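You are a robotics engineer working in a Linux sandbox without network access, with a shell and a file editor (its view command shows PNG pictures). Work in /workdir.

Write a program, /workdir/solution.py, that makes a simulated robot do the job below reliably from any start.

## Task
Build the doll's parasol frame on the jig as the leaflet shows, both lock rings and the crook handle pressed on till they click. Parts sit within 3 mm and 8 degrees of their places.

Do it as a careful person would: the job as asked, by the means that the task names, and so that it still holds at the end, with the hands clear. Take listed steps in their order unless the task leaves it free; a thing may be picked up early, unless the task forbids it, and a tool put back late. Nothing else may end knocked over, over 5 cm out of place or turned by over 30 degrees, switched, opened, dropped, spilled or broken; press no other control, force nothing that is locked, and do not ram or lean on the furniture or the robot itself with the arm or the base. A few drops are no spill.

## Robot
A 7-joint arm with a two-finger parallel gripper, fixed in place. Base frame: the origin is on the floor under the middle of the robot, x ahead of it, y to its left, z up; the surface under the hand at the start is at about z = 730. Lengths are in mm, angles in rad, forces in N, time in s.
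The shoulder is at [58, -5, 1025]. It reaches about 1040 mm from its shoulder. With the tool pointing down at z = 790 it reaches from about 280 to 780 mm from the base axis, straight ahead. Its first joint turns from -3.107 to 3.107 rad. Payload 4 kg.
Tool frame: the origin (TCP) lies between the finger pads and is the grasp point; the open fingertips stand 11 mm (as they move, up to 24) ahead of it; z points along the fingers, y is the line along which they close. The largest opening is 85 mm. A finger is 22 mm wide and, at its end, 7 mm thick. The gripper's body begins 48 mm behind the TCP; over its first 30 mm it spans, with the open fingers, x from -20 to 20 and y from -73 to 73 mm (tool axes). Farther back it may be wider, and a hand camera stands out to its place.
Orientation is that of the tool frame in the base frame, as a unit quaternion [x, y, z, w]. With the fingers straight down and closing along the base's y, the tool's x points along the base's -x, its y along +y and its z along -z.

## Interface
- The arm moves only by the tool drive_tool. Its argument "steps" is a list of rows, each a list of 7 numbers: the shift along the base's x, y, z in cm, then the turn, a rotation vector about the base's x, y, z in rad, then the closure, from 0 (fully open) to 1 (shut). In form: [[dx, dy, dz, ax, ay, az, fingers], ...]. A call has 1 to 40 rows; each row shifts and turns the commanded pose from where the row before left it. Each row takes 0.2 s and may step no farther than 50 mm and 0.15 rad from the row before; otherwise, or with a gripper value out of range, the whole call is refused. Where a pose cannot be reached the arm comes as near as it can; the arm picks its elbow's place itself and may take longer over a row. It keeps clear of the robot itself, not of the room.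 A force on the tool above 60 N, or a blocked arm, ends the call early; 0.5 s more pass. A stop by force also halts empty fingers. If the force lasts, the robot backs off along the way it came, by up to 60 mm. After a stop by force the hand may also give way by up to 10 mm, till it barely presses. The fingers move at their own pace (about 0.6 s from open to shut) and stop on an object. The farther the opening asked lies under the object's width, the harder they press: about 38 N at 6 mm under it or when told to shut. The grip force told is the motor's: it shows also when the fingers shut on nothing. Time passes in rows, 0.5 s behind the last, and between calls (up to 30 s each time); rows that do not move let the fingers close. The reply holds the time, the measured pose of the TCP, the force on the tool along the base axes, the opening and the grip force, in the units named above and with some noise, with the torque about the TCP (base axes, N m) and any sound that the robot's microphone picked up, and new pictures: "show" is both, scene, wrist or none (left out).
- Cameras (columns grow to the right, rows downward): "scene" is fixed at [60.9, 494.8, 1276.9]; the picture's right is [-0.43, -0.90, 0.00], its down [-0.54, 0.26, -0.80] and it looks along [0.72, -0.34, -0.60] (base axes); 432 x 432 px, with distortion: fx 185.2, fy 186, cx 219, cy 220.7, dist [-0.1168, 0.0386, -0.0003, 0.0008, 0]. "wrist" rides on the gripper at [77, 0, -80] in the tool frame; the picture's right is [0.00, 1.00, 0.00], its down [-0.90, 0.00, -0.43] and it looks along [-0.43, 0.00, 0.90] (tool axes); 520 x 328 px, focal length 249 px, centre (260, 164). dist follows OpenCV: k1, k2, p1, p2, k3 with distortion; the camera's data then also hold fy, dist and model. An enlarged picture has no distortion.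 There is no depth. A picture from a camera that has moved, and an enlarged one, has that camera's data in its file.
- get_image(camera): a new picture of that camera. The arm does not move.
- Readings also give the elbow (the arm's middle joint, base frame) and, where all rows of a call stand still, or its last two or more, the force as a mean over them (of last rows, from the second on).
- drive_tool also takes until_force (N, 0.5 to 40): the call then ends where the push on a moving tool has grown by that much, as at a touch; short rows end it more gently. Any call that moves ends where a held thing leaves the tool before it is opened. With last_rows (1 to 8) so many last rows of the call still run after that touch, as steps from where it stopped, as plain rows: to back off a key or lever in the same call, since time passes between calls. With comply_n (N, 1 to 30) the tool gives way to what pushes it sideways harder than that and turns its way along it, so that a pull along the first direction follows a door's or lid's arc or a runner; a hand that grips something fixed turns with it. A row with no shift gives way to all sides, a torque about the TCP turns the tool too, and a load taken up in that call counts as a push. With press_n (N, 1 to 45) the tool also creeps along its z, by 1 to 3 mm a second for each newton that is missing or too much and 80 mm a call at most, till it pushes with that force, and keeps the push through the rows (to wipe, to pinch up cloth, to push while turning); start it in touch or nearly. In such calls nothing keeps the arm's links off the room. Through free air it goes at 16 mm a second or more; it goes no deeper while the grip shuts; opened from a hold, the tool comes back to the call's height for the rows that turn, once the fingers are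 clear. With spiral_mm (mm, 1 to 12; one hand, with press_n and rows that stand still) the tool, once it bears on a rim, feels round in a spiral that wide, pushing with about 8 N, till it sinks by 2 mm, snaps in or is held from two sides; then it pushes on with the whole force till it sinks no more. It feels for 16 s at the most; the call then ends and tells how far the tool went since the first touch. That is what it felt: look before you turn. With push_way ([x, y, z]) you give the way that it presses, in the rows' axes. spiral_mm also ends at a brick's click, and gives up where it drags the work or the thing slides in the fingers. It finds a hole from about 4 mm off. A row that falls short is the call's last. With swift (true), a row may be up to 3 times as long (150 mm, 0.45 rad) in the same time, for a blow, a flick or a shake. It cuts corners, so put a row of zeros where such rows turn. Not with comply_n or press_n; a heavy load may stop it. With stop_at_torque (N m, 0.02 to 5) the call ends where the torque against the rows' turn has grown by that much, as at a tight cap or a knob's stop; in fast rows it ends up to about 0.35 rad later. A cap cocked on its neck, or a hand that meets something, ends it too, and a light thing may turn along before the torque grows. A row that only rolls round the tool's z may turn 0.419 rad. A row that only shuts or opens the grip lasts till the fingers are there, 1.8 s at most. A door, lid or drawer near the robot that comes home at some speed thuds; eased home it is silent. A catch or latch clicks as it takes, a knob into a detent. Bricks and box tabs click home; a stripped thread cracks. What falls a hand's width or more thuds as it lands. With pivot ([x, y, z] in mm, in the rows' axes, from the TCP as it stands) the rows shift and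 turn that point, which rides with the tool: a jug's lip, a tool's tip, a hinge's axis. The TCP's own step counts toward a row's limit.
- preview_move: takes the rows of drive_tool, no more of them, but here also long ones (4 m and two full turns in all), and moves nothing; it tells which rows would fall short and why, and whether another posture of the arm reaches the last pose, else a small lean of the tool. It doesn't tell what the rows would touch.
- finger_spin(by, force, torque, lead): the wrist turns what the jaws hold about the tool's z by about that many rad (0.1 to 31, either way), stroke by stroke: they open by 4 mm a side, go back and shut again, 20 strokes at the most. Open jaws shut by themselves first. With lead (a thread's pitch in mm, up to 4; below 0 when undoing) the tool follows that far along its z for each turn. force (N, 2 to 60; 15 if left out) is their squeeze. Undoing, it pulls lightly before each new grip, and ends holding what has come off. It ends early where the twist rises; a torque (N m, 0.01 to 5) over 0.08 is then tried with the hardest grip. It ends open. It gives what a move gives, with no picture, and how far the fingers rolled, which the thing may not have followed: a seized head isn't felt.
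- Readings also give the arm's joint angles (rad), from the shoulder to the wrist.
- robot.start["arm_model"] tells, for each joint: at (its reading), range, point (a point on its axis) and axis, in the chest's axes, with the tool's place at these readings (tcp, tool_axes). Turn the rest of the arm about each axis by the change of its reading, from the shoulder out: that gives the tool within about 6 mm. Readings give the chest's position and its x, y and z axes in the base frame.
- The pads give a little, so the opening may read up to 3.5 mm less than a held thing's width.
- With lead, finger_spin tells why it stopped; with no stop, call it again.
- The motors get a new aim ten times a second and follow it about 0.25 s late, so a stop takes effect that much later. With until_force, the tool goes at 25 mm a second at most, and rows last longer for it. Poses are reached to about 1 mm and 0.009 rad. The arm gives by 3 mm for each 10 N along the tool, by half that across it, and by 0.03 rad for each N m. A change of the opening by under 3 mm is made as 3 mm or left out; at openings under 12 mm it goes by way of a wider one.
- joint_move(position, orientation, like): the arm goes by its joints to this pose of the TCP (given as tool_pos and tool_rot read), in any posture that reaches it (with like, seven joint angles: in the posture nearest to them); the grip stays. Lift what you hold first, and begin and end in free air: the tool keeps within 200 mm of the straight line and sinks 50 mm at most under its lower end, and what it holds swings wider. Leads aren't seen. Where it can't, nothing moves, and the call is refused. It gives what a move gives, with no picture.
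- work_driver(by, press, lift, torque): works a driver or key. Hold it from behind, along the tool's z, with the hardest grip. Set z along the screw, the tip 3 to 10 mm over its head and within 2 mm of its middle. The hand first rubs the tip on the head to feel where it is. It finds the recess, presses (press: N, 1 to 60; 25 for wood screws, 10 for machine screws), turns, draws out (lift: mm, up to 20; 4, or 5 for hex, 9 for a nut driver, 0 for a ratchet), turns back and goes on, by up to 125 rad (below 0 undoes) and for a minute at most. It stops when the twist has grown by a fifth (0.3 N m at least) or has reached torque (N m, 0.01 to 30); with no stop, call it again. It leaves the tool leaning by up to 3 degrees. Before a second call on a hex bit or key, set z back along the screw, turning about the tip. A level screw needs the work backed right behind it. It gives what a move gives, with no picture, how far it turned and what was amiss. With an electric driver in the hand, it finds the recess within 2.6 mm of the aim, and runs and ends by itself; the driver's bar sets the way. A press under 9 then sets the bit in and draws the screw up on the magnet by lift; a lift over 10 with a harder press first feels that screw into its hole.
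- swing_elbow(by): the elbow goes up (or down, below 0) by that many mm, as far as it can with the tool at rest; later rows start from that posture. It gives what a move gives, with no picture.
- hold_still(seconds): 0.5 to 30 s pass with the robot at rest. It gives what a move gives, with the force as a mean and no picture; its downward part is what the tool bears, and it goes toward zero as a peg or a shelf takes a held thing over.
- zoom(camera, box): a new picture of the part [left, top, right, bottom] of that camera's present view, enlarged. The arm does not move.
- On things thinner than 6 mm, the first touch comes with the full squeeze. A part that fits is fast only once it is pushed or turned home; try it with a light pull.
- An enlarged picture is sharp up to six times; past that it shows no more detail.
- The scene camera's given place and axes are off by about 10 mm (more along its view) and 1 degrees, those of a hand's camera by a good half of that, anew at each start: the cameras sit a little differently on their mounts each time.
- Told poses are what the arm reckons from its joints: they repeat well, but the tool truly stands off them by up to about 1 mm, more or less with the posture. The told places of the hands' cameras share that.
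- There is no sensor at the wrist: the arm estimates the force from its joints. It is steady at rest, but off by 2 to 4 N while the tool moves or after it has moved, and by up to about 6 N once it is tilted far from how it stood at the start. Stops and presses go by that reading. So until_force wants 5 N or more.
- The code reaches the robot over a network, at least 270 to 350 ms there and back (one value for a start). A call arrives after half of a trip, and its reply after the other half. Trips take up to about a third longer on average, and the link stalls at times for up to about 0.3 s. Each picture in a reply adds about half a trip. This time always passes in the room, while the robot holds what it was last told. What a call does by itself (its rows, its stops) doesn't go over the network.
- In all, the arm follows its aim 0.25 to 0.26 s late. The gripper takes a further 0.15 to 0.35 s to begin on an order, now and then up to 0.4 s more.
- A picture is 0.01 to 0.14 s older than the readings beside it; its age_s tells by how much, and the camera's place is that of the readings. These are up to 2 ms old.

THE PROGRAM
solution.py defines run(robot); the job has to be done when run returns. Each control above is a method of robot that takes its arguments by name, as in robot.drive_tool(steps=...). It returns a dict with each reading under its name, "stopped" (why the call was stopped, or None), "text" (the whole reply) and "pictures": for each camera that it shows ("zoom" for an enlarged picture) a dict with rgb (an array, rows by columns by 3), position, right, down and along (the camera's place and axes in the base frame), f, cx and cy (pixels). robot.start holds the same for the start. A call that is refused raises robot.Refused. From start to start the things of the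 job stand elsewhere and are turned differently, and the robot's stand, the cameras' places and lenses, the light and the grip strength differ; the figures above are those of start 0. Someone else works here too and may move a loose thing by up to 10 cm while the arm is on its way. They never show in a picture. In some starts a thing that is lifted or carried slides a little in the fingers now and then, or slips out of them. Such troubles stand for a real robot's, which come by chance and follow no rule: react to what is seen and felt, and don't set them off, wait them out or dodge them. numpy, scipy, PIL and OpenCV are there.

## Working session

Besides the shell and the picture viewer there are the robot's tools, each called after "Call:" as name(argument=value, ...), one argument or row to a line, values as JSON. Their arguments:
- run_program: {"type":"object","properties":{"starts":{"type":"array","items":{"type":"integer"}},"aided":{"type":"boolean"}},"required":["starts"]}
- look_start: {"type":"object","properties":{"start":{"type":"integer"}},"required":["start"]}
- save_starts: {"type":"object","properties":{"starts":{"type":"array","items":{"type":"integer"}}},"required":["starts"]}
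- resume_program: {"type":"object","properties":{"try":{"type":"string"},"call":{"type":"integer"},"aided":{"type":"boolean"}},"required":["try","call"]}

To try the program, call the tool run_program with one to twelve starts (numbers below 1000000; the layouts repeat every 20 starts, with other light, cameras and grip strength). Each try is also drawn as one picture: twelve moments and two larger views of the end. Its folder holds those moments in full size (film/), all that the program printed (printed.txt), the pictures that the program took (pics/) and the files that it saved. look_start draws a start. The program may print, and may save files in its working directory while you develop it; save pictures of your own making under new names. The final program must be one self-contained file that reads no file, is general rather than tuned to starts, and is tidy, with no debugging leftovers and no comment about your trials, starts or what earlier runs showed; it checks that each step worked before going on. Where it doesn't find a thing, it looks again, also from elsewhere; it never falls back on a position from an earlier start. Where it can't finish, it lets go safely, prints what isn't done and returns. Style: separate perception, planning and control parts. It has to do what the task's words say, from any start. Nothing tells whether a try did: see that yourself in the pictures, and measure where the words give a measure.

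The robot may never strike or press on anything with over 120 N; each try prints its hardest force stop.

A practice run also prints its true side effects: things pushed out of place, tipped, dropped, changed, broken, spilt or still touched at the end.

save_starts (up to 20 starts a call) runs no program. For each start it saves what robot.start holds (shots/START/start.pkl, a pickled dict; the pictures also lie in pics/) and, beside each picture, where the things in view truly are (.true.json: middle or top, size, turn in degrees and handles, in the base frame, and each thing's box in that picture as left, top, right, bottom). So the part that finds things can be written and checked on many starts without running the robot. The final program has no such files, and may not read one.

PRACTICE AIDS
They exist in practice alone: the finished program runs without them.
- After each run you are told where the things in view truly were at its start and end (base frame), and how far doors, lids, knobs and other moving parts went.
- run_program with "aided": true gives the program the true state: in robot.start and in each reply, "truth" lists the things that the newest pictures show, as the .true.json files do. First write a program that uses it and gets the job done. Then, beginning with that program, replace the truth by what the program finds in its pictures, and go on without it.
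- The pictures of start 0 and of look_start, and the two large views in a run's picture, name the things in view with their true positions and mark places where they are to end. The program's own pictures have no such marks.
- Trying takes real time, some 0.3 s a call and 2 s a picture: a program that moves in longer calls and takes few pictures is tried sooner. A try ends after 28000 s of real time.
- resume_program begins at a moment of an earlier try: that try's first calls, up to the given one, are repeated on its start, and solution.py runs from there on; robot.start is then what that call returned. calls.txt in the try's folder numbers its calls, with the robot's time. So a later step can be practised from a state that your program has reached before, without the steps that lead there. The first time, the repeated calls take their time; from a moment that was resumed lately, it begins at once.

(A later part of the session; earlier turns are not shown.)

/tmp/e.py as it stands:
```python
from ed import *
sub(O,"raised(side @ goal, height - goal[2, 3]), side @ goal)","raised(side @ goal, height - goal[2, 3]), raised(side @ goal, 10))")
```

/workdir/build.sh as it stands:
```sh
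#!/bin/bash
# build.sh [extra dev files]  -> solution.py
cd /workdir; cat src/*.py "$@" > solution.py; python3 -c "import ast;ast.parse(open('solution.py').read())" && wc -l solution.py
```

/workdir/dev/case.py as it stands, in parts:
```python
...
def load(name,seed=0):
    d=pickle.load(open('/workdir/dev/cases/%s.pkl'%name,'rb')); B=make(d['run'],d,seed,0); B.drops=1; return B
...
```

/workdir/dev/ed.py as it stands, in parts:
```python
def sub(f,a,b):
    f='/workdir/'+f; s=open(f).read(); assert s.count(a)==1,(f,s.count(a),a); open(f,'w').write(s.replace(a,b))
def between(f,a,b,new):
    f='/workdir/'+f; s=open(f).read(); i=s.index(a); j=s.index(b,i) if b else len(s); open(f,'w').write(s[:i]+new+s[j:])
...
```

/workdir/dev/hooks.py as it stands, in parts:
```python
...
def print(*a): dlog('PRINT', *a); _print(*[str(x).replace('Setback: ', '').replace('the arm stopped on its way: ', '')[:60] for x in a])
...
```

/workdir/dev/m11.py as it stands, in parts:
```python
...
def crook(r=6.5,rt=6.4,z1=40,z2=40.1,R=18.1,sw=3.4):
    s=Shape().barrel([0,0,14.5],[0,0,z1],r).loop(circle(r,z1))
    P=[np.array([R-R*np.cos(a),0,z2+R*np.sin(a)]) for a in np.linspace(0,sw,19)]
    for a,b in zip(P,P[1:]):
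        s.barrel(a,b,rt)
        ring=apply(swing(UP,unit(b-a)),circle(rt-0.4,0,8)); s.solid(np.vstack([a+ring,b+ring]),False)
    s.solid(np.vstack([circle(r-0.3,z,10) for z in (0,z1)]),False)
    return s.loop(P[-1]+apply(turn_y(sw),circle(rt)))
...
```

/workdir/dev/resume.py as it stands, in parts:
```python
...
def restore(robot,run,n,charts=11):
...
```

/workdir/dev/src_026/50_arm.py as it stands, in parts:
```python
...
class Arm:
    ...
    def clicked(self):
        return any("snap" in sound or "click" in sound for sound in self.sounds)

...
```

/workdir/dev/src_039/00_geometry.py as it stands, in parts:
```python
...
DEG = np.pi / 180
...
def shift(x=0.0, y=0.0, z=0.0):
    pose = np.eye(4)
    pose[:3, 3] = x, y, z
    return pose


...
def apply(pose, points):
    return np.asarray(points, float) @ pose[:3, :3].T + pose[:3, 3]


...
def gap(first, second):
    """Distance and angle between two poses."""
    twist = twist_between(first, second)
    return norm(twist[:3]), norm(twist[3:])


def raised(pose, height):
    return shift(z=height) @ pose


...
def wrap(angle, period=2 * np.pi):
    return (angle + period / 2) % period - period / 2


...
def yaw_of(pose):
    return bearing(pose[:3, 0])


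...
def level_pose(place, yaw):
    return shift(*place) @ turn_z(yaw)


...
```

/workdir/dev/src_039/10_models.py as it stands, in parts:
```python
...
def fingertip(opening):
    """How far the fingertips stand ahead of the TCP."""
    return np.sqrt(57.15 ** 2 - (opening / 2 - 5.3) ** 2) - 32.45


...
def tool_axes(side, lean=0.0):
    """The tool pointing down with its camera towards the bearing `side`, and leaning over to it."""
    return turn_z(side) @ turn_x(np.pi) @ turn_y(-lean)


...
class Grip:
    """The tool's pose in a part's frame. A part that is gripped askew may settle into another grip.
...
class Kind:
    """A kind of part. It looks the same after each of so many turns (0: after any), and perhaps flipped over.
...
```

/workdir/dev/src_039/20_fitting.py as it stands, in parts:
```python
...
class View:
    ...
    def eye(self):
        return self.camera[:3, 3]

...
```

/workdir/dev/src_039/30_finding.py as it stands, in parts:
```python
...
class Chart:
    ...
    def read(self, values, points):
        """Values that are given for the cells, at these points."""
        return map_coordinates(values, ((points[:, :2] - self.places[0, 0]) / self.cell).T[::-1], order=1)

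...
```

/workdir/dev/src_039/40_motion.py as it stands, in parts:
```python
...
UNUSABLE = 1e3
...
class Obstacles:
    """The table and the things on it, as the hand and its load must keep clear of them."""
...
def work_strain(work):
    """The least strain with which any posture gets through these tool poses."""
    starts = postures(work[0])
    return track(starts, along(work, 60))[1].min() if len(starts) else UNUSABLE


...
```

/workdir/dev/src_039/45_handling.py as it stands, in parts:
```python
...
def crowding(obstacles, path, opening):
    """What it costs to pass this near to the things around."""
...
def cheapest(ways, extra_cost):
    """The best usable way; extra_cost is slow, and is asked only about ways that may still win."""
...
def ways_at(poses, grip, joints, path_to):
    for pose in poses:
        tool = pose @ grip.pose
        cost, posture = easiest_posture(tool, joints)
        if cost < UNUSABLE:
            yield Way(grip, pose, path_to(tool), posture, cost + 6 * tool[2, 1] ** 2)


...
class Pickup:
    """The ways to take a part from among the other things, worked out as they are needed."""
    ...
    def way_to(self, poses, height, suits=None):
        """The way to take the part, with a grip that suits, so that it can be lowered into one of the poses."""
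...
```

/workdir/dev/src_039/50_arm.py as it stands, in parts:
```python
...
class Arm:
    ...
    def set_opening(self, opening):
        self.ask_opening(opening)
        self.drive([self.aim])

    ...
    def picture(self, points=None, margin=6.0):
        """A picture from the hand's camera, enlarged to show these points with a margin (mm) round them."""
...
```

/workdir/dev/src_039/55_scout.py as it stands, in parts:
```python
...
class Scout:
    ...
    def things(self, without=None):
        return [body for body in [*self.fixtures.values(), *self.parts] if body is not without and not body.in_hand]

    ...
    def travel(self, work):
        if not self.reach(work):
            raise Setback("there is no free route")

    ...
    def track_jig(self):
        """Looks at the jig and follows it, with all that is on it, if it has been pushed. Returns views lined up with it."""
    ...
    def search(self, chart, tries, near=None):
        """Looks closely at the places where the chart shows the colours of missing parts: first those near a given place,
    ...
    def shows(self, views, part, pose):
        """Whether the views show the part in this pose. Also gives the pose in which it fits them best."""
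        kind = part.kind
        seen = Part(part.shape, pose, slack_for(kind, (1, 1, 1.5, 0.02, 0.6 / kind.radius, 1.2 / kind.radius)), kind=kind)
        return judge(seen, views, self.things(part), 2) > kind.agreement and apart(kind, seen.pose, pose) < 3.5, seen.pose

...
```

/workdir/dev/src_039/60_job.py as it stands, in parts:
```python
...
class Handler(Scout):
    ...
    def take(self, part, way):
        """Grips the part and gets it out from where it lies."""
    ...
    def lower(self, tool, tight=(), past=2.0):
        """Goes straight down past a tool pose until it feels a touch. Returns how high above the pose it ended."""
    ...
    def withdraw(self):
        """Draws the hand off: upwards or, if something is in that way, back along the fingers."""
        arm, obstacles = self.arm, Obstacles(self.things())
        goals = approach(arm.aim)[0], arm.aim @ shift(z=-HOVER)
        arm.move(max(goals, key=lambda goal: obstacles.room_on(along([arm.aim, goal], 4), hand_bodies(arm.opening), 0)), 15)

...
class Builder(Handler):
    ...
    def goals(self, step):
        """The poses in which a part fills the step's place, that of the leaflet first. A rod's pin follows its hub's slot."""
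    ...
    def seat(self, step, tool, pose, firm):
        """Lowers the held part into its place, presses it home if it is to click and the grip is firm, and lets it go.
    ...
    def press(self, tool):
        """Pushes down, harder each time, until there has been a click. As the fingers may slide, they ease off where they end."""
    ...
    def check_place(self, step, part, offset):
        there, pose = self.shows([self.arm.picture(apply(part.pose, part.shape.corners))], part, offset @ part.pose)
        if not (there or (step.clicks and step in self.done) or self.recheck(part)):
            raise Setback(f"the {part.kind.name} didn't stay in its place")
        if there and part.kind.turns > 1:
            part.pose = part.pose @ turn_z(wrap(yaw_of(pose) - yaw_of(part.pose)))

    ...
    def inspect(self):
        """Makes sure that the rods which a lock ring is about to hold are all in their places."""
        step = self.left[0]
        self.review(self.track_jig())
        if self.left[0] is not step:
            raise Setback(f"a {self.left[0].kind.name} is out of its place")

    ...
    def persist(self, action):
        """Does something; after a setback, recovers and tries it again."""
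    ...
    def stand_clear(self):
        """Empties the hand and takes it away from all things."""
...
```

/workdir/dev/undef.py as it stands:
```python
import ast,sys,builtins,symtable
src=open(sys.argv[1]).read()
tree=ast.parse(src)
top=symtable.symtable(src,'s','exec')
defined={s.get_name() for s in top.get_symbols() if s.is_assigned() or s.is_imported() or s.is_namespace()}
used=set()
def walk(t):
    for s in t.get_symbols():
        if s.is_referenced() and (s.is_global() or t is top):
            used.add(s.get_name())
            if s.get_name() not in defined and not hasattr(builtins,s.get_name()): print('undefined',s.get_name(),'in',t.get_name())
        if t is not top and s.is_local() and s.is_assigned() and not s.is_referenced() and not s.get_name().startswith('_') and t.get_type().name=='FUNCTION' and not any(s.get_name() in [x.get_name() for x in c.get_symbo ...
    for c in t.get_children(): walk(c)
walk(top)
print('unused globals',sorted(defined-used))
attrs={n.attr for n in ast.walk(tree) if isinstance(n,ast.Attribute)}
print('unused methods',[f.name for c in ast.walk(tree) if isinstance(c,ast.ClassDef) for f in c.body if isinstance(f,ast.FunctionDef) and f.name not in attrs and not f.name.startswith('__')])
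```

View /workdir/dev/s.png

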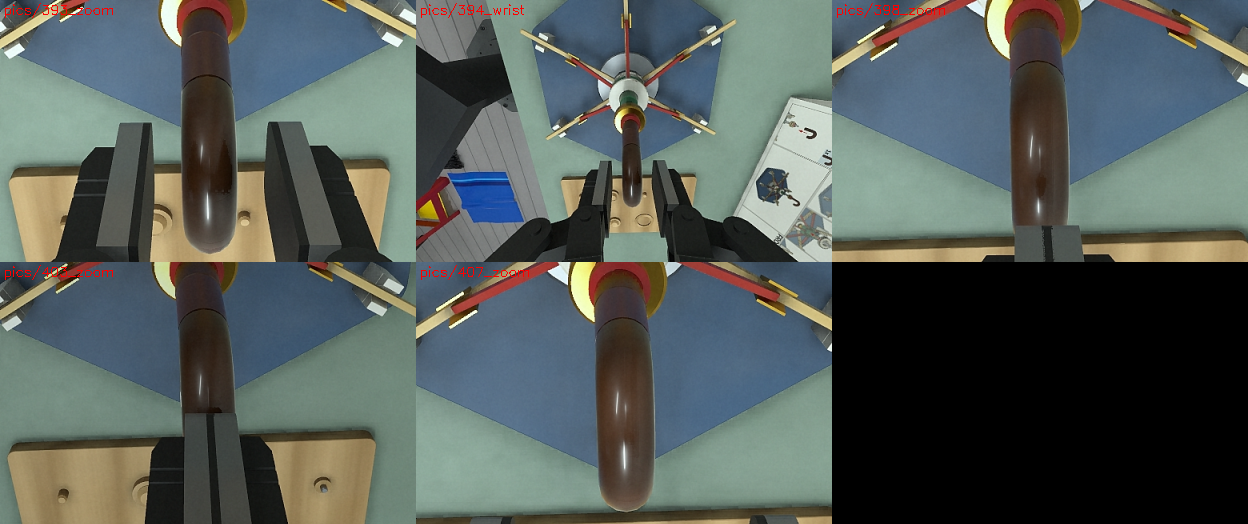

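```bash
cd /workdir && cat dev/ed.sh dev/ed.py && dev/ed.sh <<'E'
sub(M,'''CROOK = Kind("crook handle"''','''CROOK_TOP = (18, 0, 65.4)
CROOK = Kind("crook handle"''')
sub(H,'''def shifted(pose, shifts):''','''def way_to_push(point, others, joints):
    """The best way to bring the shut fingertips straight down on a point."""
    def extra_cost(way):
        return crowding(others, way.path, 0) + UNUSABLE * (work_strain(way.path) >= UNUSABLE)

    tips = Grip(tool_axes(0) @ shift(z=-fingertip(0)), 0, 0)
    poses = [level_pose(point, side) for side in np.arange(0, 360, 30) * DEG]
    return cheapest(ways_at(poses, tips, joints, approach), extra_cost)


def shifted(pose, shifts):''')
between(J,'''            elif min(gap(part.pose, goal)[0] for goal in self.goals(step)) < 12:''','''    def inspect(self):''','''            elif min(gap(part.pose, goal)[0] for goal in self.goals(step)) < 12:
                if not (step.kind is CROOK and self.push_home(step, part)):
                    self.seat_anew(step, part)
                return

    def push_home(self, step, crook):
        """Presses a crook that is lined up on the stick with the shut fingertips. Tells whether it has clicked."""
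        goal = min(self.goals(step), key=lambda goal: gap(goal, crook.pose)[1])
        way = way_to_push(apply(crook.pose, CROOK_TOP), Obstacles(self.things(crook)), self.arm.joints)
        if way is None or abs(wrap(yaw_of(crook.pose) - yaw_of(goal))) > 4 * DEG:
            return False
        self.travel(way.path)
        self.arm.set_opening(0)
        tool = raised(way.path[1], self.lower(way.path[1], past=6.0))
        if self.press(tool):
            self.done[step], crook.pose, self.arm.clicked = crook, goal, False
        self.withdraw()
        self.check_place(step, crook, np.eye(4))
        return step in self.done

    def seat_anew(self, step, part):
        """Grips a part that sits in its place, lines it up and presses it."""
        pickup = Pickup(part, self.things(part), self.arm.joints)
        way = pickup.way_to([part.pose @ twin for twin in part.kind.twins], 0, lambda grip: grip.firm)
        if way:
            self.take(part, replace(way, exit=()))
            pose = min(self.goals(step), key=lambda goal: gap(goal, way.pose)[1])
            if self.seat(step, pose @ way.grip.pose, pose, True):
                self.check_place(step, part, np.eye(4))

''')
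E
grep -n "def inspect" -B3 -A3 src/60_job.py
```

```text
#!/bin/bash
# ed.sh < script : runs an edit script with the helpers
cd /workdir/dev && (echo "from ed import *"; cat) > /tmp/e.py && PYTHONPATH=/workdir/dev python3 /tmp/e.py
def sub(f,a,b):
    f='/workdir/'+f; s=open(f).read(); assert s.count(a)==1,(f,s.count(a),a); open(f,'w').write(s.replace(a,b))
def between(f,a,b,new):
    f='/workdir/'+f; s=open(f).read(); i=s.index(a); j=s.index(b,i) if b else len(s); open(f,'w').write(s[:i]+new+s[j:])
G,M,P,F,O,H,A,S,J=['src/'+n for n in ('00_geometry.py','10_models.py','20_fitting.py','30_finding.py','40_motion.py','45_handling.py','50_arm.py','55_scout.py','60_job.py')]
D='dev/hooks.py'
371-            if self.seat(step, pose @ way.grip.pose, pose, True):
372-                self.check_place(step, part, np.eye(4))
373-
374:    def inspect(self):
375-        """Makes sure that the rods which a lock ring is about to hold are all in their places."""
376-        step = self.left[0]
377-        self.review(self.track_jig())
```

```bash
cd /workdir && dev/ed.sh <<'E'
between(J,'''        way = way_to_push(apply(crook.pose, CROOK_TOP)''','''            self.done[step], crook.pose''','''        way = way_to_push(apply(goal, CROOK_TOP), Obstacles(self.things(crook)), self.arm.joints)
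        if way is None or gap(goal, crook.pose)[1] > 4.5 * DEG:
            return False
        self.travel(way.path)
        self.arm.set_opening(0)
        self.lower(way.path[1])
        if self.press(way.path[1]):
''')
sub(D,"'drag', 'turn_over')","'drag', 'turn_over', 'push_home', 'seat_anew')")
E
cat > dev/r1.py <<'E'


def run(robot):
    B=restore(robot,'039_start177',86); arm=B.arm
    B.persist(B.advance)
    crook=next(p for p in B.parts if p.kind is CROOK)
    print(len(B.left))
    way = way_to_push(apply(crook.pose, CROOK_TOP), Obstacles(B.things(crook)), arm.joints)
    B.lower(way.path[1]); B.press(way.path[1]); B.withdraw()
    print(B.shows([arm.picture(apply(crook.pose,crook.shape.corners))],crook,crook.pose)[0])
    B.track_jig()
    B.stand_clear()
E
./build.sh dev/hooks.py dev/resume.py dev/r1.py
```

```text
2915 solution.py
```

Call:
resume_program(
  try="039_start177",
  call=348,
  aided=true,
)

```text
start 177: the program ran to its end; ended at 882 s after 24 calls; force stops 0; side effects: none; picture: runs/041_start177/film.png
truly, at the start (base frame, mm): short black notch middle [609.0, 128.0, 742.0], turned -138.0 degrees; yellow stop sleeve middle [534.0, 289.0, 753.0], turned -45.0 degrees; tall green runner middle [494.0, 57.0, 759.0], turned 112.0 degrees; gold tip cup middle [593.0, 271.0, 748.0], turned 122.0 degrees; red collar middle [583.0, 339.0, 751.0], turned -45.0 degrees; long bamboo rib middle [89.0, 760.0, 760.0], turned 35.0 degrees; red stretcher middle [-24.0, 680.0, 755.0], turned 35.0 degrees; long bamboo rib middle [108.0, 733.0, 760.0], turned 35.0 degrees; red stretcher middle [-5.0, 652.0, 755.0], turned 35.0 degrees; long bamboo rib middle [128.0, 705.0, 760.0], turned 35.0 degrees; red stretcher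 middle [15.0, 625.0, 755.0], turned 35.0 degrees; long bamboo rib middle [148.0, 677.0, 760.0], turned 35.0 degrees; red stretcher middle [35.0, 597.0, 755.0], turned 35.0 degrees; long bamboo rib middle [167.0, 649.0, 760.0], turned 35.0 degrees; red stretcher middle [54.0, 569.0, 755.0], turned 35.0 degrees; long bamboo rib middle [187.0, 622.0, 760.0], turned 35.0 degrees
truly, at the end (base frame, mm): short black notch middle [341.0, 440.0, 776.0], turned -104.0 degrees; tall green runner middle [341.0, 440.0, 832.0], turned 135.0 degrees; gold tip cup middle [341.0, 440.0, 896.0], turned -178.0 degrees; red collar middle [341.0, 440.0, 908.0], turned -29.0 degrees; long bamboo rib middle [319.0, 355.0, 778.0], turned -105.0 degrees; red stretcher middle [328.0, 391.0, 801.0], turned -105.0 degrees; long bamboo rib middle [255.0, 417.0, 778.0], turned -165.0 degrees; red stretcher middle [292.0, 427.0, 801.0], turned -165.0 degrees; long bamboo rib middle [278.0, 503.0, 778.0], turned 135.0 degrees; red stretcher middle [305.0, 476.0, 801.0], turned 135.0 degrees; long bamboo rib middle [364.0, 527.0, 778.0], turned 75.0 degrees; red stretcher middle [354.0, 489.0, 801.0], turned 75.0 degrees; long bamboo rib middle [427.0, 464.0, 778.0], turned 15.0 degrees; red stretcher middle [390.0, 453.0, 801.0], turned 15.0 degrees; long bamboo rib middle [404.0, 377.0, 778.0], turned -45.0 degrees; red stretcher middle [377.0, 404.0, 801.0], turned -44.0 degrees
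0
True
```

```bash
cd /workdir && cut -c1-170 runs/041_start177/log.txt; python3 - <<'E'
import glob,pickle
for f in sorted(glob.glob('/workdir/runs/041_start177/v*.pkl')):
    d=pickle.load(open(f,'rb'))
    for t in d['truth'] or []:
        if 'handle' in t['name'] or 'notch' in t['name']: print(f[-8:],d['call'],t['name'],t['centre'],t['yaw'],t['tilt'])
E
```

```text
>> advance ========== 19 crook handle
>> push_home 
  #1 829.9s drive_tool4 up44  pos [ 354.   427.4 1042.4] F [-0.6  0.4 -0.6] w 25.2  
  #2 831.3s drive_tool1 up0  pos [ 353.9  427.5 1041.9] F [-0.6  0.2 -0.7] w 0.0  
  #3 832.6s drive_tool2 up0  pos [ 353.9  427.5 1042. ] F [-0.5  0.5 -0.6] w 0.0  
  #4 835.7s drive_tool11 up-5 {'until_force': 8.0} pos [ 354.1  427.1 1003.6] F [-0.2 -0.5  4.1] w 0.0  
<< lower ended -0.3 False
  #5 838.5s drive_tool10 up-1 {'until_force': 27} pos [ 355.9  427.  1001.9] F [-1.5 -3.7 22.1] w 0.0  heard: snap
  #6 840.4s drive_tool5 up17  pos [ 356.3  426.9 1004.2] F [-0.5  1.   1.4] w 0.0  
<< press ended 1.0 True
  #7 842.2s drive_tool5 up38  pos [ 355.5  426.5 1042.6] F [-1.2  0.3  0.4] w 0.0  
  pic1 #8 zoom 3.8 view-aim [-0.13  0.36  0.62] q [ 0.86  0.51 -0.2   1.2   0.11  1.42  1.06]
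fit1 check_place crookhandle worth 0.95 edge 0.70 d [-0.3   0.46 -1.07  0.73  0.39 -0.34]
<< advance cpu 0.5
PRINT 0
  #9 844.1s drive_tool2 up0  pos [ 353.1  427.  1042.3] F [-1.   0.3  0.7] w 0.0  
  #10 847.4s drive_tool12 up-5 {'until_force': 8.0} pos [ 353.5  427.  1002.5] F [-1.5  0.7  2.3] w 0.0  
<< lower ended -1.4 False
  #11 850.3s drive_tool10 up-1 {'until_force': 27} pos [ 353.5  426.9 1002.1] F [-4.6 -5.  24.9] w 0.0  
  #12 852.1s drive_tool5 up17  pos [ 353.2  426.8 1004.6] F [-0.6  1.1  0. ] w 0.0  
  #13 856.0s drive_tool15 up-1 {'until_force': 34} pos [ 353.4  427.2 1001.8] F [-3.7 -6.7 31.6] w 0.0  
  #14 858.0s drive_tool6 up22  pos [ 353.3  427.3 1004.9] F [-1.4  0.9  0.5] w 0.0  
  #15 862.2s drive_tool17 up-1 {'until_force': 40} pos [ 353.4  427.  1002. ] F [-6.8 -7.1 34.9] w 0.0  
  #16 864.5s drive_tool7 up26  pos [ 353.3  427.4 1005.7] F [-0.6 -0.5  0.5] w 0.0  
<< press ended 0.0 False
  #17 866.3s drive_tool5 up38  pos [ 352.4  426.5 1044.3] F [ 0.6  0.9 -0.4] w 0.0  
  pic2 #18 zoom 3.9 view-aim [-0.79  0.49  0.71] q [ 0.85  0.51 -0.22  1.2   0.12  1.42  1.04]
fit2 run crookhandle worth 0.98 edge 0.74 d [-0.27  0.52 -0.79  0.32  0.16 -0.62]
PRINT True
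>> track_jig 
  #19 870.1s drive_tool10 up-3  pos [254.6 439.1 986.3] F [-1.  -0.7 -0.3] w 0.0  
  pic3 #20 zoom 1.5 view-aim [-0.3  -0.39  0.35] q [ 1.17  0.43 -0.34  1.63  0.6   1.15  1.4 ]
  #21 878.8s drive_tool35 up-0  pos [362.2 356.1 986. ] F [-0.7  1.6  0.8] w 0.0  
  pic4 #22 zoom 1.5 view-aim [-1.13 -0.47 -0.2 ] q [ 1.    0.34  0.51  1.77 -0.65  1.05 -1.51]
fit3 track_jig jig 0.80 d [ 0.45  0.19  0.    0.    0.   -0.01]
fit4 track_jig jig 0.80 d [0. 0. 0. 0. 0. 0.]
>> stand_clear peak MB 150 cpu 3
  #23 881.5s drive_tool3 up60  pos [ 361.3  355.7 1046.1] F [-0.7  1.6  0.2] w 0.0  
v001.pkl 8 short black notch [341.0, 440.0, 776.0] -104.0 0
v002.pkl 18 short black notch [341.0, 440.0, 776.0] -104.0 0
v003.pkl 20 short black notch [341.0, 440.0, 776.0] -104.0 0
v004.pkl 22 short black notch [341.0, 440.0, 776.0] -104.0 0
```

```bash
cd /workdir; cat > dev/repeats.py <<'E'
import glob,re,sys,collections
for run in sorted(sum([glob.glob('/workdir/runs/%s*'%a) for a in sys.argv[1:]],[])):
    try: L=open(run+'/log.txt').read().split('\n')
    except: continue
    step=None; C=collections.defaultdict(collections.Counter); rings=[]
    for l in L:
        m=re.search(r'========== (\d+)',l)
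        if m: step=int(m.group(1))
        for key,pat in (('low','<< lower'),('take','>> take'),('slip','PRINT Setback: the arm stopped on its way: the held'),('set','PRINT Setback'),('down','>> set_down'),('ovw','>> overview'),('rechk','>> recheck'),('drag','>> drag'),('push','>> push_home'),('anew','>> seat_anew')):
            if l.startswith(pat): C[step][key]+=1; break
        m=re.search(r"'until_force': (27|34|40)\} pos \[([^\]]*)\] F \[([^\]]*)\] w ([\d.]+)(.*)",l)
        if m and step!=19: rings.append('%s:%.0f%s'%(m.group(1),float(m.group(3).split()[2]),'*' if 'snap' in m.group(5) else ''))
    out=[]
    for s,c in C.items():
        if s is None: continue
        extra=c['low']-1-c['down']
        d={k:v for k,v in c.items() if k not in('low','take','down')}
        if extra>0: d['low+']=extra
        if c['down']>1: d['down']=c['down']
        if d: out.append('%s{%s}'%(s,' '.join('%s%d'%kv for kv in d.items())))
    print(run.split('/')[-1][:3],run.split('start')[-1],' '.join(rings),'|',' '.join(out))
E
python3 dev/repeats.py 032 037 038 039
```

```text
032 101 27:26* 27:29* | 8{low+1} 19{low+1}
032 102 27:22* 27:23* | 5{set1} 10{set2} 14{set1}
032 104 27:28* 27:1* | 13{rechk1}
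032 105 27:27* 27:24* | 
032 106 27:32* 27:32* | 19{set1 low+4}
032 108  | 0{set8}
032 109 27:-0* 27:26* | 7{set1}
032 111 27:4* 27:30* | 19{low+3}
032 113 27:3* 27:26* | 7{set1} 19{set1 drag1}
032 114 27:22* 27:24* | 19{set2 low+1 down2}
032 115 27:2* 27:28* | 
032 117 27:26* 27:24* | 3{set1}
037 120  | 6{set1 rechk1 ovw1}
037 123 27:23* 27:25* | 19{low+1}
037 126 27:29* 27:28* | 8{set1} 15{set1}
037 127 27:23* | 
037 128  | 6{set8 ovw7 drag1 rechk2}
037 130 27:27* 27:18* | 12{rechk1} 19{low+1}
037 132 27:25* | 
037 133 27:23* 27:22* | 1{set1}
037 134 27:20* 27:25* | 
037 136 27:25* | 8{low+2}
037 138 27:27* 27:27* | 
037 139 27:29* 27:29* | 0{low+1}
038 140 27:28* 27:27* | 
038 147 27:29* 27:29* | 
038 148 27:28* 27:23* | 11{rechk1} 19{low+2}
038 150 27:26* 27:22* | 
038 152 27:24* 27:21* | 0{set1 down2} 14{set1} 19{low+2}
038 156 27:24* 27:22* | 2{set2} 10{set2 down2}
039 161 27:23* 27:21* | 15{low+2}
039 162 27:27* 27:23* | 19{low+2}
039 163 27:29* 27:28* | 8{low+1} 10{set1}
039 165 27:30* 27:25* | 3{set1} 7{rechk1} 14{set1} 17{set2}
039 169 27:33* 27:27* | 
039 174 27:22* 27:24* | 19{low+6}
039 177 27:24* 27:24* | 19{low+10}
```

```bash
cd /workdir && awk '/========== 15/{f=1} /========== 16/{f=0} f' runs/039_start161/log.txt | grep -E "^>>|^<<|until_force|PRINT|in hand|!!|^fit" | cut -c1-170; echo; awk '/========== 8/{f=1} /========== 9/{f=0} f' runs/037_start136/log.txt | grep -E "^>>|^<<|until_force|PRINT|in hand|!!|^fit" | cut -c1-170;  echo; awk '/========== 8/{f=1} /========== 9/{f=0} f' runs/039_start163/log.txt | grep -E "^>>|^<<|until_force|PRINT|in hand|!!|^fit" | cut -c1-170
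```

```text
>> advance ========== 15 stretcher
>> take stretcher at [ 50. 652. 755.] up [0. 0. 1.] w 3.9 at [40.  0. 20.] z [ 0.26 -0.   -0.97] cost 0.0 waycost 0.6
fit68 take stretcher True d [ 0.33 -0.48 -0.01  0.3  -0.09 -0.13] | 1.16 1.16 1.16 0.98 1.06
  #271 667.7s drive_tool9 up-5 {'until_force': 8.0} pos [ 50.1 651.6 774.9] F [-0.1  1.5 -0.1] w 16.0  
fit69 sight stretcher 0.80 d [-0.88 -0.17  0.25  0.05 -0.37 -0.13] jig 0.73 d [-0.13 -0.16  0.36  0.    0.    0.  ]
    in hand off grip [-0.88 -0.17  0.25  0.05 -0.37 -0.13]
  #277 681.0s drive_tool11 up-5 {'until_force': 8.0} pos [396.  381.8 829.9] F [ 1.   0.1 -1.3] w 4.0 stopped in row 5: the force on the tool changed by as much as was as
<< lower ended 11.5 False
>> track_jig 
fit70 track_jig jig 0.72 d [-0.17 -0.01  0.    0.    0.    0.01]
fit71 track_jig jig 0.73 d [0. 0. 0. 0. 0. 0.]
fit72 sight stretcher 0.82 d [-0.81 -0.09  0.24  0.1  -0.29 -0.19] jig 0.74 d [ 0.08 -0.16  0.34  0.    0.    0.  ]
    in hand off grip [-0.81 -0.09  0.24  0.1  -0.29 -0.19]
  #287 704.9s drive_tool13 up-5 {'until_force': 8.0} pos [395.8 380.6 827.8] F [-0.5 -1.8 -0.4] w 4.0 stopped in row 8: the force on the tool changed by as much as was as
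<< lower ended 9.3 False
fit73 sight stretcher 0.80 d [-0.83 -0.    0.29  0.09 -0.35 -0.29] jig 0.74 d [ 0.01 -0.2   0.31  0.    0.    0.  ]
    in hand off grip [-0.83 -0.    0.29  0.09 -0.35 -0.29]
  #293 715.7s drive_tool13 up-5 {'until_force': 8.0} pos [396.4 381.3 820.3] F [-1.2  0.4  5.1] w 4.0  
<< lower ended 1.4 False
>> release at [408. 424. 820.] up [-0.47  0.    0.88] tool z [ 0.06  0.22 -0.97]
fit74 check_place stretcher worth 1.06 edge 0.77 d [-0.35 -0.21  1.13  0.43 -0.2   0.46]
<< advance cpu 4.6

>> advance ========== 8 sleeve
>> take sleeve at [534. 361. 753.] up [0. 0. 1.] w 17.6 at [ 7.  0. 30.] z [-0.62 -0.   -0.79] cost 1.3 waycost 0.4
fit50 take sleeve True d [ 1.08  0.17  0.59 -0.05  0.39  0.  ] | 1.09
  #196 519.7s drive_tool9 up-5 {'until_force': 8.0} pos [530.2 367.5 773.3] F [-2.1 -0.3  4.2] w 29.4  
fit51 sight sleeve 0.75 d [ 0.08  0.18 -1.31  0.54 -0.03 -0.  ] jig 0.51 d [ 1.01  0.13 -0.49  0.    0.    0.  ]
    in hand off grip [ 0.08  0.18 -1.31  0.54 -0.03 -0.  ]
  #202 536.5s drive_tool39 up-5 {'until_force': 8.0} pos [335.2 512.2 931.3] F [-2.   2.1  1.2] w 17.1 stopped in row 15: the force on the tool changed by as much as was 
<< lower ended 112.3 False
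  #204 539.4s drive_tool29 up-1 {'until_force': 8.0} pos [335.1 512.4 931.1] F [-1.8  0.8  1.7] w 17.1 stopped in row 4: the force on the tool changed by as much as was a
<< lower ended 112.1 False
>> track_jig 
fit52 track_jig jig 0.74 d [-0.04  0.09  0.    0.    0.   -0.01]
fit53 track_jig jig 0.74 d [0. 0. 0. 0. 0. 0.]
fit54 sight sleeve 0.73 d [-0.08  0.19 -1.48  0.45 -0.42  0.  ] jig 0.53 d [ 0.33  0.19 -0.2   0.    0.    0.  ]
    in hand off grip [-0.08  0.19 -1.48  0.45 -0.42  0.  ]
  #215 575.8s drive_tool40 up-5 {'until_force': 8.0} pos [336.  505.2 819.4] F [-1.6 -3.1  5. ] w 17.1  
<< lower ended 0.0 False
>> release at [341. 512. 788.] up [0. 0. 1.] tool z [ 0.44  0.44 -0.78]
fit55 check_place sleeve worth 1.06 edge 0.74 d [ 0.92 -0.66  1.28  0.04  0.86 -0.  ]
<< advance cpu 26.4

>> advance ========== 8 sleeve
>> take sleeve at [569. 324. 753.] up [0. 0. 1.] w 17.6 at [ 7.  0. 30.] z [-0.62 -0.   -0.79] cost 1.3 waycost 0.3
fit51 take sleeve True d [ 0.82  0.07  0.97  0.11  0.39 -0.  ] | 1.08
  #171 432.4s drive_tool9 up-5 {'until_force': 8.0} pos [564.2 332.1 773.7] F [-2.1  1.2  2.9] w 29.6  
fit52 sight sleeve 0.69 d [-0.63  0.2  -1.26  0.41 -0.37  0.  ] jig 0.54 d [ 0.92  0.71 -0.25  0.    0.    0.  ]
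    in hand off grip [-0.63  0.2  -1.26  0.41 -0.37  0.  ]
  #177 454.4s drive_tool39 up-5 {'until_force': 8.0} pos [368.1 477.4 873.4] F [-2.9 -0.1 -0.4] w 17.2 stopped in row 26: the force on the tool changed by as much as was 
<< lower ended 54.3 False
  #179 459.9s drive_tool15 up-5 {'until_force': 8.0} pos [368.  477.6 819.8] F [-4.8  0.   2.5] w 17.2 stopped in row 15: the force on the tool changed by as much as was 
<< lower ended 0.7 False
>> release at [376. 474. 788.] up [0. 0. 1.] tool z [ 0.6  -0.15 -0.78]
fit53 check_place sleeve worth 1.02 edge 0.70 d [ 2.19 -0.2   1.63  0.1   0.74  0.  ]
<< advance cpu 5.3
```

```bash
cd /workdir && cp -r src dev/src_041; (python3 -m black --version; python3 -m pyflakes --version; python3 -m pycodestyle --version) 2>&1 | cut -c1-80; ./build.sh; python3 dev/undef.py solution.py | grep -v "unused local"; awk 'length>120 {print FILENAME":"FNR": "length}' src/*.py | sed 's/src\///' | tr '\n' ' '
```

```text
2754 solution.py
unused globals ['run']
unused methods []
10_models.py:42: 122 10_models.py:68: 125 10_models.py:81: 122 10_models.py:145: 125 10_models.py:211: 132 10_models.py:235: 125 10_models.py:236: 126 10_models.py:237: 128 10_models.py:240: 124 10_models.py:346: 123 10_models.py:349: 122 10_models.py:358: 126 10_models.py:359: 135 10_models.py:362: 141 10_models.py:365: 133 10_models.py:367: 130 10_models.py:400: 124 20_fitting.py:32: 124 20_fitting.py:35: 121 20_fitting.py:97: 121 20_fitting.py:100: 128 30_finding.py:26: 121 30_finding.py:47: 121 30_finding.py:58: 129 30_finding.py:80: 124 30_finding.py:112: 130 30_finding.py:152: 126 30_finding.py:168: 127 30_finding.py:208: 122 30_finding.py:217: 130 30_finding.py:222: 123 30_finding.py:229: 124 30_finding.py:301: 128 30_finding.py:320: 131 30_finding.py:330: 136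 40_motion.py:58: 126 40_motion.py:129: 121 40_motion.py:131: 121 40_motion.py:142: 121 40_motion.py:234: 122 40_motion.py:253: 126 40_motion.py:291: 131 40_motion.py:294: 134 45_handling.py:98: 121 45_handling.py:106: 132 45_handling.py:166: 127 45_handling.py:169: 135 45_handling.py:173: 125 45_handling.py:178: 130 45_handling.py:181: 126 45_handling.py:183: 129 45_handling.py:187: 128 45_handling.py:203: 127 45_handling.py:220: 130 45_handling.py:229: 129 45_handling.py:270: 126 45_handling.py:278: 131 50_arm.py:73: 133 55_scout.py:36: 125 55_scout.py:59: 129 55_scout.py:89: 123 55_scout.py:99: 125 55_scout.py:112: 126 55_scout.py:149: 125 55_scout.py:172: 122 55_scout.py:192: 122 55_scout.py:202: 124 55_scout.py:207: 126 55_scout.py:228: 128 55_scout.py:241: 122 55_scout.py:242: 122 55_scout.py:254: 130 60_job.py:44: 125 60_job.py:67: 135 60_job.py:117: 124 60_job.py:124: 126 60_job.py:156: 127 60_job.py:203: 129 60_job.py:233: 126 60_job.py:319: 130 60_job.py:339: 123 60_job.py:343: 124 
```

```bash
cd /workdir && cat > dev/wrap.py <<'E'
import tokenize,io,sys,glob,ast
W=120
def once(src,skip):
    lines=src.split('\n'); toks=list(tokenize.generate_tokens(io.StringIO(src).readline))
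    stack=[]; cands={}
    for i,t in enumerate(toks):
        r,c=t.start; prev=toks[i-1]
        if stack and len(lines[r-1])>W and prev.end[0]==r and c>prev.end[1] and t.type!=tokenize.COMMENT:
            kind=None
            if prev.string==',': kind=1
            if t.string=='for': kind=0
            if t.string in('if','else'): kind=0.5
            if t.string in('and','or'): kind=0.8
            if t.string in '+-' and t.type==tokenize.OP and prev.string!=',': kind=2
            if t.string in('*','/','@','&','|') and prev.string!=',': kind=3
            if kind is not None and stack[-1][0]<=r:
                ind=stack[-1][1]+1
                if c<=W+1 and ind+len(lines[r-1])-c<=W and c>ind+8:
                    cands.setdefault(r,[]).append((len(stack)*4+kind+max(ind-60,0)/8+abs(c-92)/40,c,ind))
        if t.type==tokenize.OP and t.string in '([{': stack.append(t.start)
        elif t.type==tokenize.OP and t.string in ')]}': stack.pop()
    for r,l in enumerate(lines,1):
        if len(l)>W and r in cands:
            _,c,ind=min(cands[r]); new=[l[:c].rstrip(),' '*ind+l[c:]]
            print('\n'.join(new)); lines[r-1:r]=new; return '\n'.join(lines)
for f in sorted(glob.glob('/workdir/src/*.py')):
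    src=old=open(f).read()
    while (n:=once(src,0)): src=n
    assert ast.dump(ast.parse(src))==ast.dump(ast.parse(old))
    if 'write' in sys.argv: open(f,'w').write(src)
    for l in src.split('\n'):
        if len(l)>W: print('LEFT',f[13:],l)
E
python3 dev/wrap.py
```

```text
    lip = Shape().solid([(x, 3.17, z) for x in (19.2, 25.03) for z in (9, 12)]
                        + [(20.15, 4.36, 14.5), (24.7, 4.36, 14.5)]
    return cup.loop(circle(3.35, 13)).loop(circle(3.85, 10)).solid(np.vstack([circle(13.9, z, 12) for z in (10, 13)]),
                                                                   False)
        (near, half_height - bevel), (near + bevel, half_height), (far - bevel, half_height),
                                                              (far, half_height - bevel))]
        links = ((half, tip - 36), (half + 17, tip - 36), (half + 31, tip - 50),
                 (62 + 0.13 * opening, -62 - 0.33 * opening),
            grips.append(pinch(width, lean * DEG, x, floor,
                               cost + 6 / covered + (lean / 40) ** 2 + 3 * ((lean, x) not in central)))
    over = [pinch(13, lean * DEG, x, 33, 2 + abs(lean) / 30)
            for lean, x in ((0, 15), (15, 9), (-15, -7), (30, 3), (-30, -3))]
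    over += [over[0].moved(shift(18, 0, 41) @ turn_y(angle * DEG) @ shift(-18, 0, -41), cost=4)
             for angle in (-90, -45, 45, 90)]
    return with_reversed(over, -2.3) + [grip.moved(turn_z(spin)) for grip in across
                                        for spin in np.arange(0, 360, 15) * DEG]
        cost = min(abs(x - self.holds[0]) / 20, 1.2) + 1.5 * max(1 - under,
                                                                 0) + 5 * sine + (quarter % 2) * abs(lean) / 0.3
        return Grip(turn_x(askew) @ flat.pose, across * cosine + upright * sine, cost, flat.play, flat
                    if askew else None,
RING = Kind("lock ring", tube_shape(25, 8, 1, 10.75, 1.4), WHITE,
            round_grips(50, 1.2, 7) + side_grips(50, 4, LYING, 4), 0, 8)
SLEEVE = Kind("sleeve", tube_shape(8.8, 22, 0.5, 5.35, 1.15), GOLD,
              round_grips(17.6, 4, 21.5) + side_grips(17.6, 13, LYING, 4), 0, 22)
COLLAR = Kind("collar", tube_shape(8.95, 11, 2.2, 3.3, 1.05), RED,
              round_grips(17.8, 1.2, 8.8) + side_grips(17.8, 5.5, LYING, 4), 0, 11, 0.6)
RIB = Rod("rib", rib_shape(), BAMBOO, [], 1, None, 0.72, 148.7, (5, 7.7), (50, 44, 22, 100, 120, 141),
          (8, 4, 0, -12, -22, -32, -42),
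STRETCHER = Rod("stretcher", rod_shape(-3, 86.2, 1.95, 2.9, 1.8), RED, [], 1, 0, 0.72, 86.2,
                (3.9, 5.8), (47, 43, 39, 20, 62, 79),
               [(kind, shift(x, lane, z)) for kind, x, z in ((RIB, -25, 25.85), (STRETCHER, -132, 24.9))
                for lane in LANES])
LEFT 10_models.py     """Grips over the hook, best with the camera on the side where it sees the socket, and across the shaft from any side."""
        samples = [(view.on_table(pixel_grid(view.size, 40)),
                    cv2.resize(view.logs, (40, 40), interpolation=cv2.INTER_AREA))
        return brightness, np.arctan2(red - TABLE_CAST,
                                      TABLE_CAST - blue), np.hypot(red - TABLE_CAST, TABLE_CAST - blue)
LEFT 20_fitting.py         brightness, warmth, pinkness = tones[:, 0], tones[:, 1] - tones[:, 2], tones[:, 1] + tones[:, 2] + 2 * TABLE_CAST
LEFT 20_fitting.py         """How well each pixel has the colour, from 0 to 1. Where the red is burnt out, warm colours look yellower and paler."""
        return view.matrix @ inverse(view.camera)[:3] @ [[size, 0, x], [0, size, y],
                                                         [0, 0, TABLE_Z + height], [0, 0, 1]]
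        return self.mean([(view.likeness(colour), mask) for view, mask in zip(self.views, self.masks)],
                         [height], 0.5)[0]
            maps = np.array([cv2.resize(strength * np.cos(angle - k * np.pi / 8) ** 8,
                                        shown.shape, interpolation=cv2.INTER_AREA)
            score = cv2.filter2D(colours, -1, inside / inside.sum() - around / around.sum(),
                                 borderType=cv2.BORDER_CONSTANT)
        blobs = np.array([(cv2.GaussianBlur(layer, (0, 0), size) - cv2.GaussianBlur(layer, (0, 0), 3 * size))
                          * (1 - height / 700)
    points = edges[which, 1] - ((ends[which] - marks)
                                / norm(along[which, :2]))[:, None] * np.diff(edges[which], axis=1)[:, 0]
    alike = [body for body in known if not isinstance(body, Part)
             or any(paint[0] == kind.colour for paint in body.kind.paint)]
        scores *= (norm(along[:, 0]) > 0.5) * np.exp(-(np.maximum(norm(middles[:, 0] - place) - length / 2, 0)
                                                       / 30) ** 2)
    return [(0.0, level_pose(ends.mean(0), bearing(along)) @ turn_y(-np.arcsin(along[2]))
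             @ turn_x(roll) @ shift(-kind.middle[0]))
        for level in {max(round(support / LEVEL_STEP) + step, 0)
                      for step in (-2, 0, 2)} | ({0} if support < 30 else set()):
    return moved.pose if moved.score > firm.score + 0.035 + 0.012 * min(apart(part.kind, moved.pose, part.pose),
                                                                        12) else part.pose
    return slack_for(part.kind, np.r_[slide + (firm - slide) * normal ** 2,
                                      min(0.012, 0.4 / part.kind.radius) + spin * np.abs(normal)])
LEFT 30_finding.py     """Poses, with their scores, in which the part's edges match the views: on the table or at about the place's height."""
LEFT 30_finding.py     """The pose to which a held part has slid or turned between the pads; its known pose unless another shows clearly better."""
    elbows = along * out + np.sqrt(UPPER_ARM ** 2 - along ** 2) * (np.cos(swivels) * up
                                                                   + np.sin(swivels) * np.cross(out, up))
    full = max(50 * np.max([np.divide(gap(a, b), (row_shift, ROW_TURN)) for a, b in zip(probe[::2], probe[1::2])]),
               0.01)
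    speeds = np.minimum(1, (np.minimum(np.arange(count), np.arange(count)[::-1]) + 1)
                        / 2.5) if eased else np.ones(count)
        poses += [shift(*(part * chord)) @ start
                  for part in np.linspace(0, 1, int(np.ceil(norm(chord) / step)) + 1)[1:]]
    return [(beside(start, height, scatter), beside(goal, height, 70)) for scatter in (0, 0, 0, 60, 60)
            for height in heights]
        return self.obstacles.room_on(stretch(first, second, 14, *manner, eased=False),
                                      self.carried, needed + 1, needed) >= needed
        return stretch(first, second, LOADED_ROW_SHIFT if self.load
                       else ROW_SHIFT, *manner) if max(gap(first, second)) > 1e-4 else []
LEFT 40_motion.py     """Ways on which a load has no long way to fall: they come at the goal from aside if need be, and only there go up."""
    return max(obstacles.room_on([start], itself, 0) - obstacles.room_on(along(shifted(start, shifts), 4), itself, 0),
               0)
        slides += [side * length * part.pose[:3, 0] for length in (15, 35, 60)
                   for side in (1, -1) if side * part.pose[2, 0] > -0.1]
                + max(90 - chart.inland(middle[None])[0], 0) / 8
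                + max(abs(norm((middle - SHOULDER)[:2]) - 490) - 150, 0) / 12)
    return list(itertools.islice(((cramp(step), step) for step in sorted(steps, key=cramp)
                                  if snag(part, obstacles, [step]) < 0.7), 8))
    for top, side, lean, aside in itertools.product(tops[::len(tops) // 8 + 1],
                                                    np.arange(0, 360, 30) * DEG, (0, 25), (0, 4, -4)):
        if cost < UNUSABLE and crowding(obstacles, [raised(tool, -1)],
                                        0) + crowding(itself, [raised(tool, 3)], 0) < UNUSABLE:
            ways += [Way(None, shift(*step) @ part.pose, [raised(tool, HOVER), tool, shift(*step) @ tool],
                         posture, cost + cramp)
        return crowding(obstacles, [*way.path, raised(way.path[-1], HOVER)],
                        0) + UNUSABLE * (work_strain(way.path) >= UNUSABLE)
        room = np.min([chart.read(rooms, places + x * heading(yaw)[:2])
                       for x in np.linspace(-half_length, half_length, 7)], 0)
                place = body.pose @ level_pose(point + fixture.level * UP,
                                               bearing(end - start) - np.pi / 2) @ shift(25 - rod.tip)
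    free = free_places(chart, things, 35,
                       kind.radius) if isinstance(kind, Rod) else free_places(chart, things, kind.radius + 25)
        cost = abs(slant) / 15 + 12 * (farther - 1) + sum(6 * max(0, 1 - abs(wrap(azimuth - other)) / 1.5)
                                                          for other in avoid)
        return cost + 1.5 * any(body.shape.clearance(apply(inverse(body.pose), sight), 15).min() < 12
                                for body in obstacles.bodies)
LEFT 45_handling.py     """How the shut fingertips, pressed on a part, can drag it to where it has more room. The way's pose is where it ends."""
                self._note(self.robot.joint_move(position=pose[:3, 3].tolist(),
                                                 orientation=quaternion.tolist(), like=like.tolist()))
            pose = plan_view(middle, distance, elevation, Obstacles(self.things()),
                             self.arm.joints, self.carried(), side, avoid)
            self.travel([shift(*(radius * heading(side) + (TABLE_Z + 420) * UP))
                         @ tool_axes(side + np.pi / 2, -25 * DEG)])
            found = {fixture: Body(fixture.shape, pose) for fixture, (score, pose) in found.items()
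                     if score > FIXTURE_SCORE}
        self.jig.pose = self.jig.pose @ turn_z(SIXTH * round(wrap(yaw_of(found[BOARD].pose) - yaw_of(self.jig.pose))
                                                             / SIXTH))
        return [kind for kind, count in KIT.items()
                for _ in range(count - sum(part.kind is kind for part in self.parts))]
                if self.identify(kind, find_bar(kind, chart.views, clues, place)
                                 if isinstance(kind, Rod) else place[None]):
        if part is None or any(other.kind is part.kind and apart(part.kind, part.pose, other.pose) < 3
                               for other in self.parts):
        seen = Part(part.shape, pose, slack_for(kind, (1, 1, 1.5, 0.02, 0.6 / kind.radius, 1.2 / kind.radius)),
                    kind=kind)
        return judge(seen, views, self.things(part),
                     2) > kind.agreement and apart(kind, seen.pose, pose) < 3.5, seen.pose
LEFT 55_scout.py         """Goes round all known things to the first of these tool poses, in a posture fit for them all, if there is a way."""
LEFT 55_scout.py         """Looks at the jig and follows it, with all that is on it, if it has been pushed. Returns views lined up with it."""
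LEFT 55_scout.py         """Looks closely at the places where the chart shows the colours of missing parts: first those near a given place,
LEFT 55_scout.py         """Close views of a part at these points (its middle, or a rod's two ends), from other sides than the earlier ones."""
LEFT 55_scout.py         """The part as close views show it at or near its pose, if they do. A likely pose is kept unless they speak against it."""
        if arm.drive(along([hover, tool], 5)[1:] + [tool],
                     until_force=TOUCH) and gap(arm.pose, tool)[0] > 2 + 2 * grip.sink:
        arm.drive(along([arm.aim, end @ inverse(start) @ arm.aim], 4), press_n=LIGHT_TOUCH,
                  push_way=[0, 0, -1], until_force=2 * TOUCH)
        arm.move(max(goals, key=lambda goal: obstacles.room_on(along([arm.aim, goal], 4), hand_bodies(arm.opening), 0)),
                 15)
        places = [([place @ leaning for place in places], None)
                  for places in free_places(self.chart, others, 3 * RING.radius)]
    return [Step(kind, turn_z(k * SIXTH) @ shift(PIN_RADIUS, 0, z) @ turn_y(slope), 22.0, (7,), NEARLY_SEATED)
            for k in range(6)]
                self.done.update({other: part
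                                  for other in places if apart(part.kind, part.pose, self.goals(other)[0]) < 3})
LEFT 60_job.py         """Sets the held part down, in one of the preferred poses or where else it can be taken anew, and sees how it lies."""
LEFT 60_job.py         """The poses in which a part fills the step's place, that of the leaflet first. A rod's pin follows its hub's slot."""
LEFT 60_job.py         """Pushes down, harder each time, until there has been a click. As the fingers may slide, they ease off where they end."""
LEFT 60_job.py         """Sees whether parts have got to their places already, and presses one home that sits there but hasn't clicked."""
```

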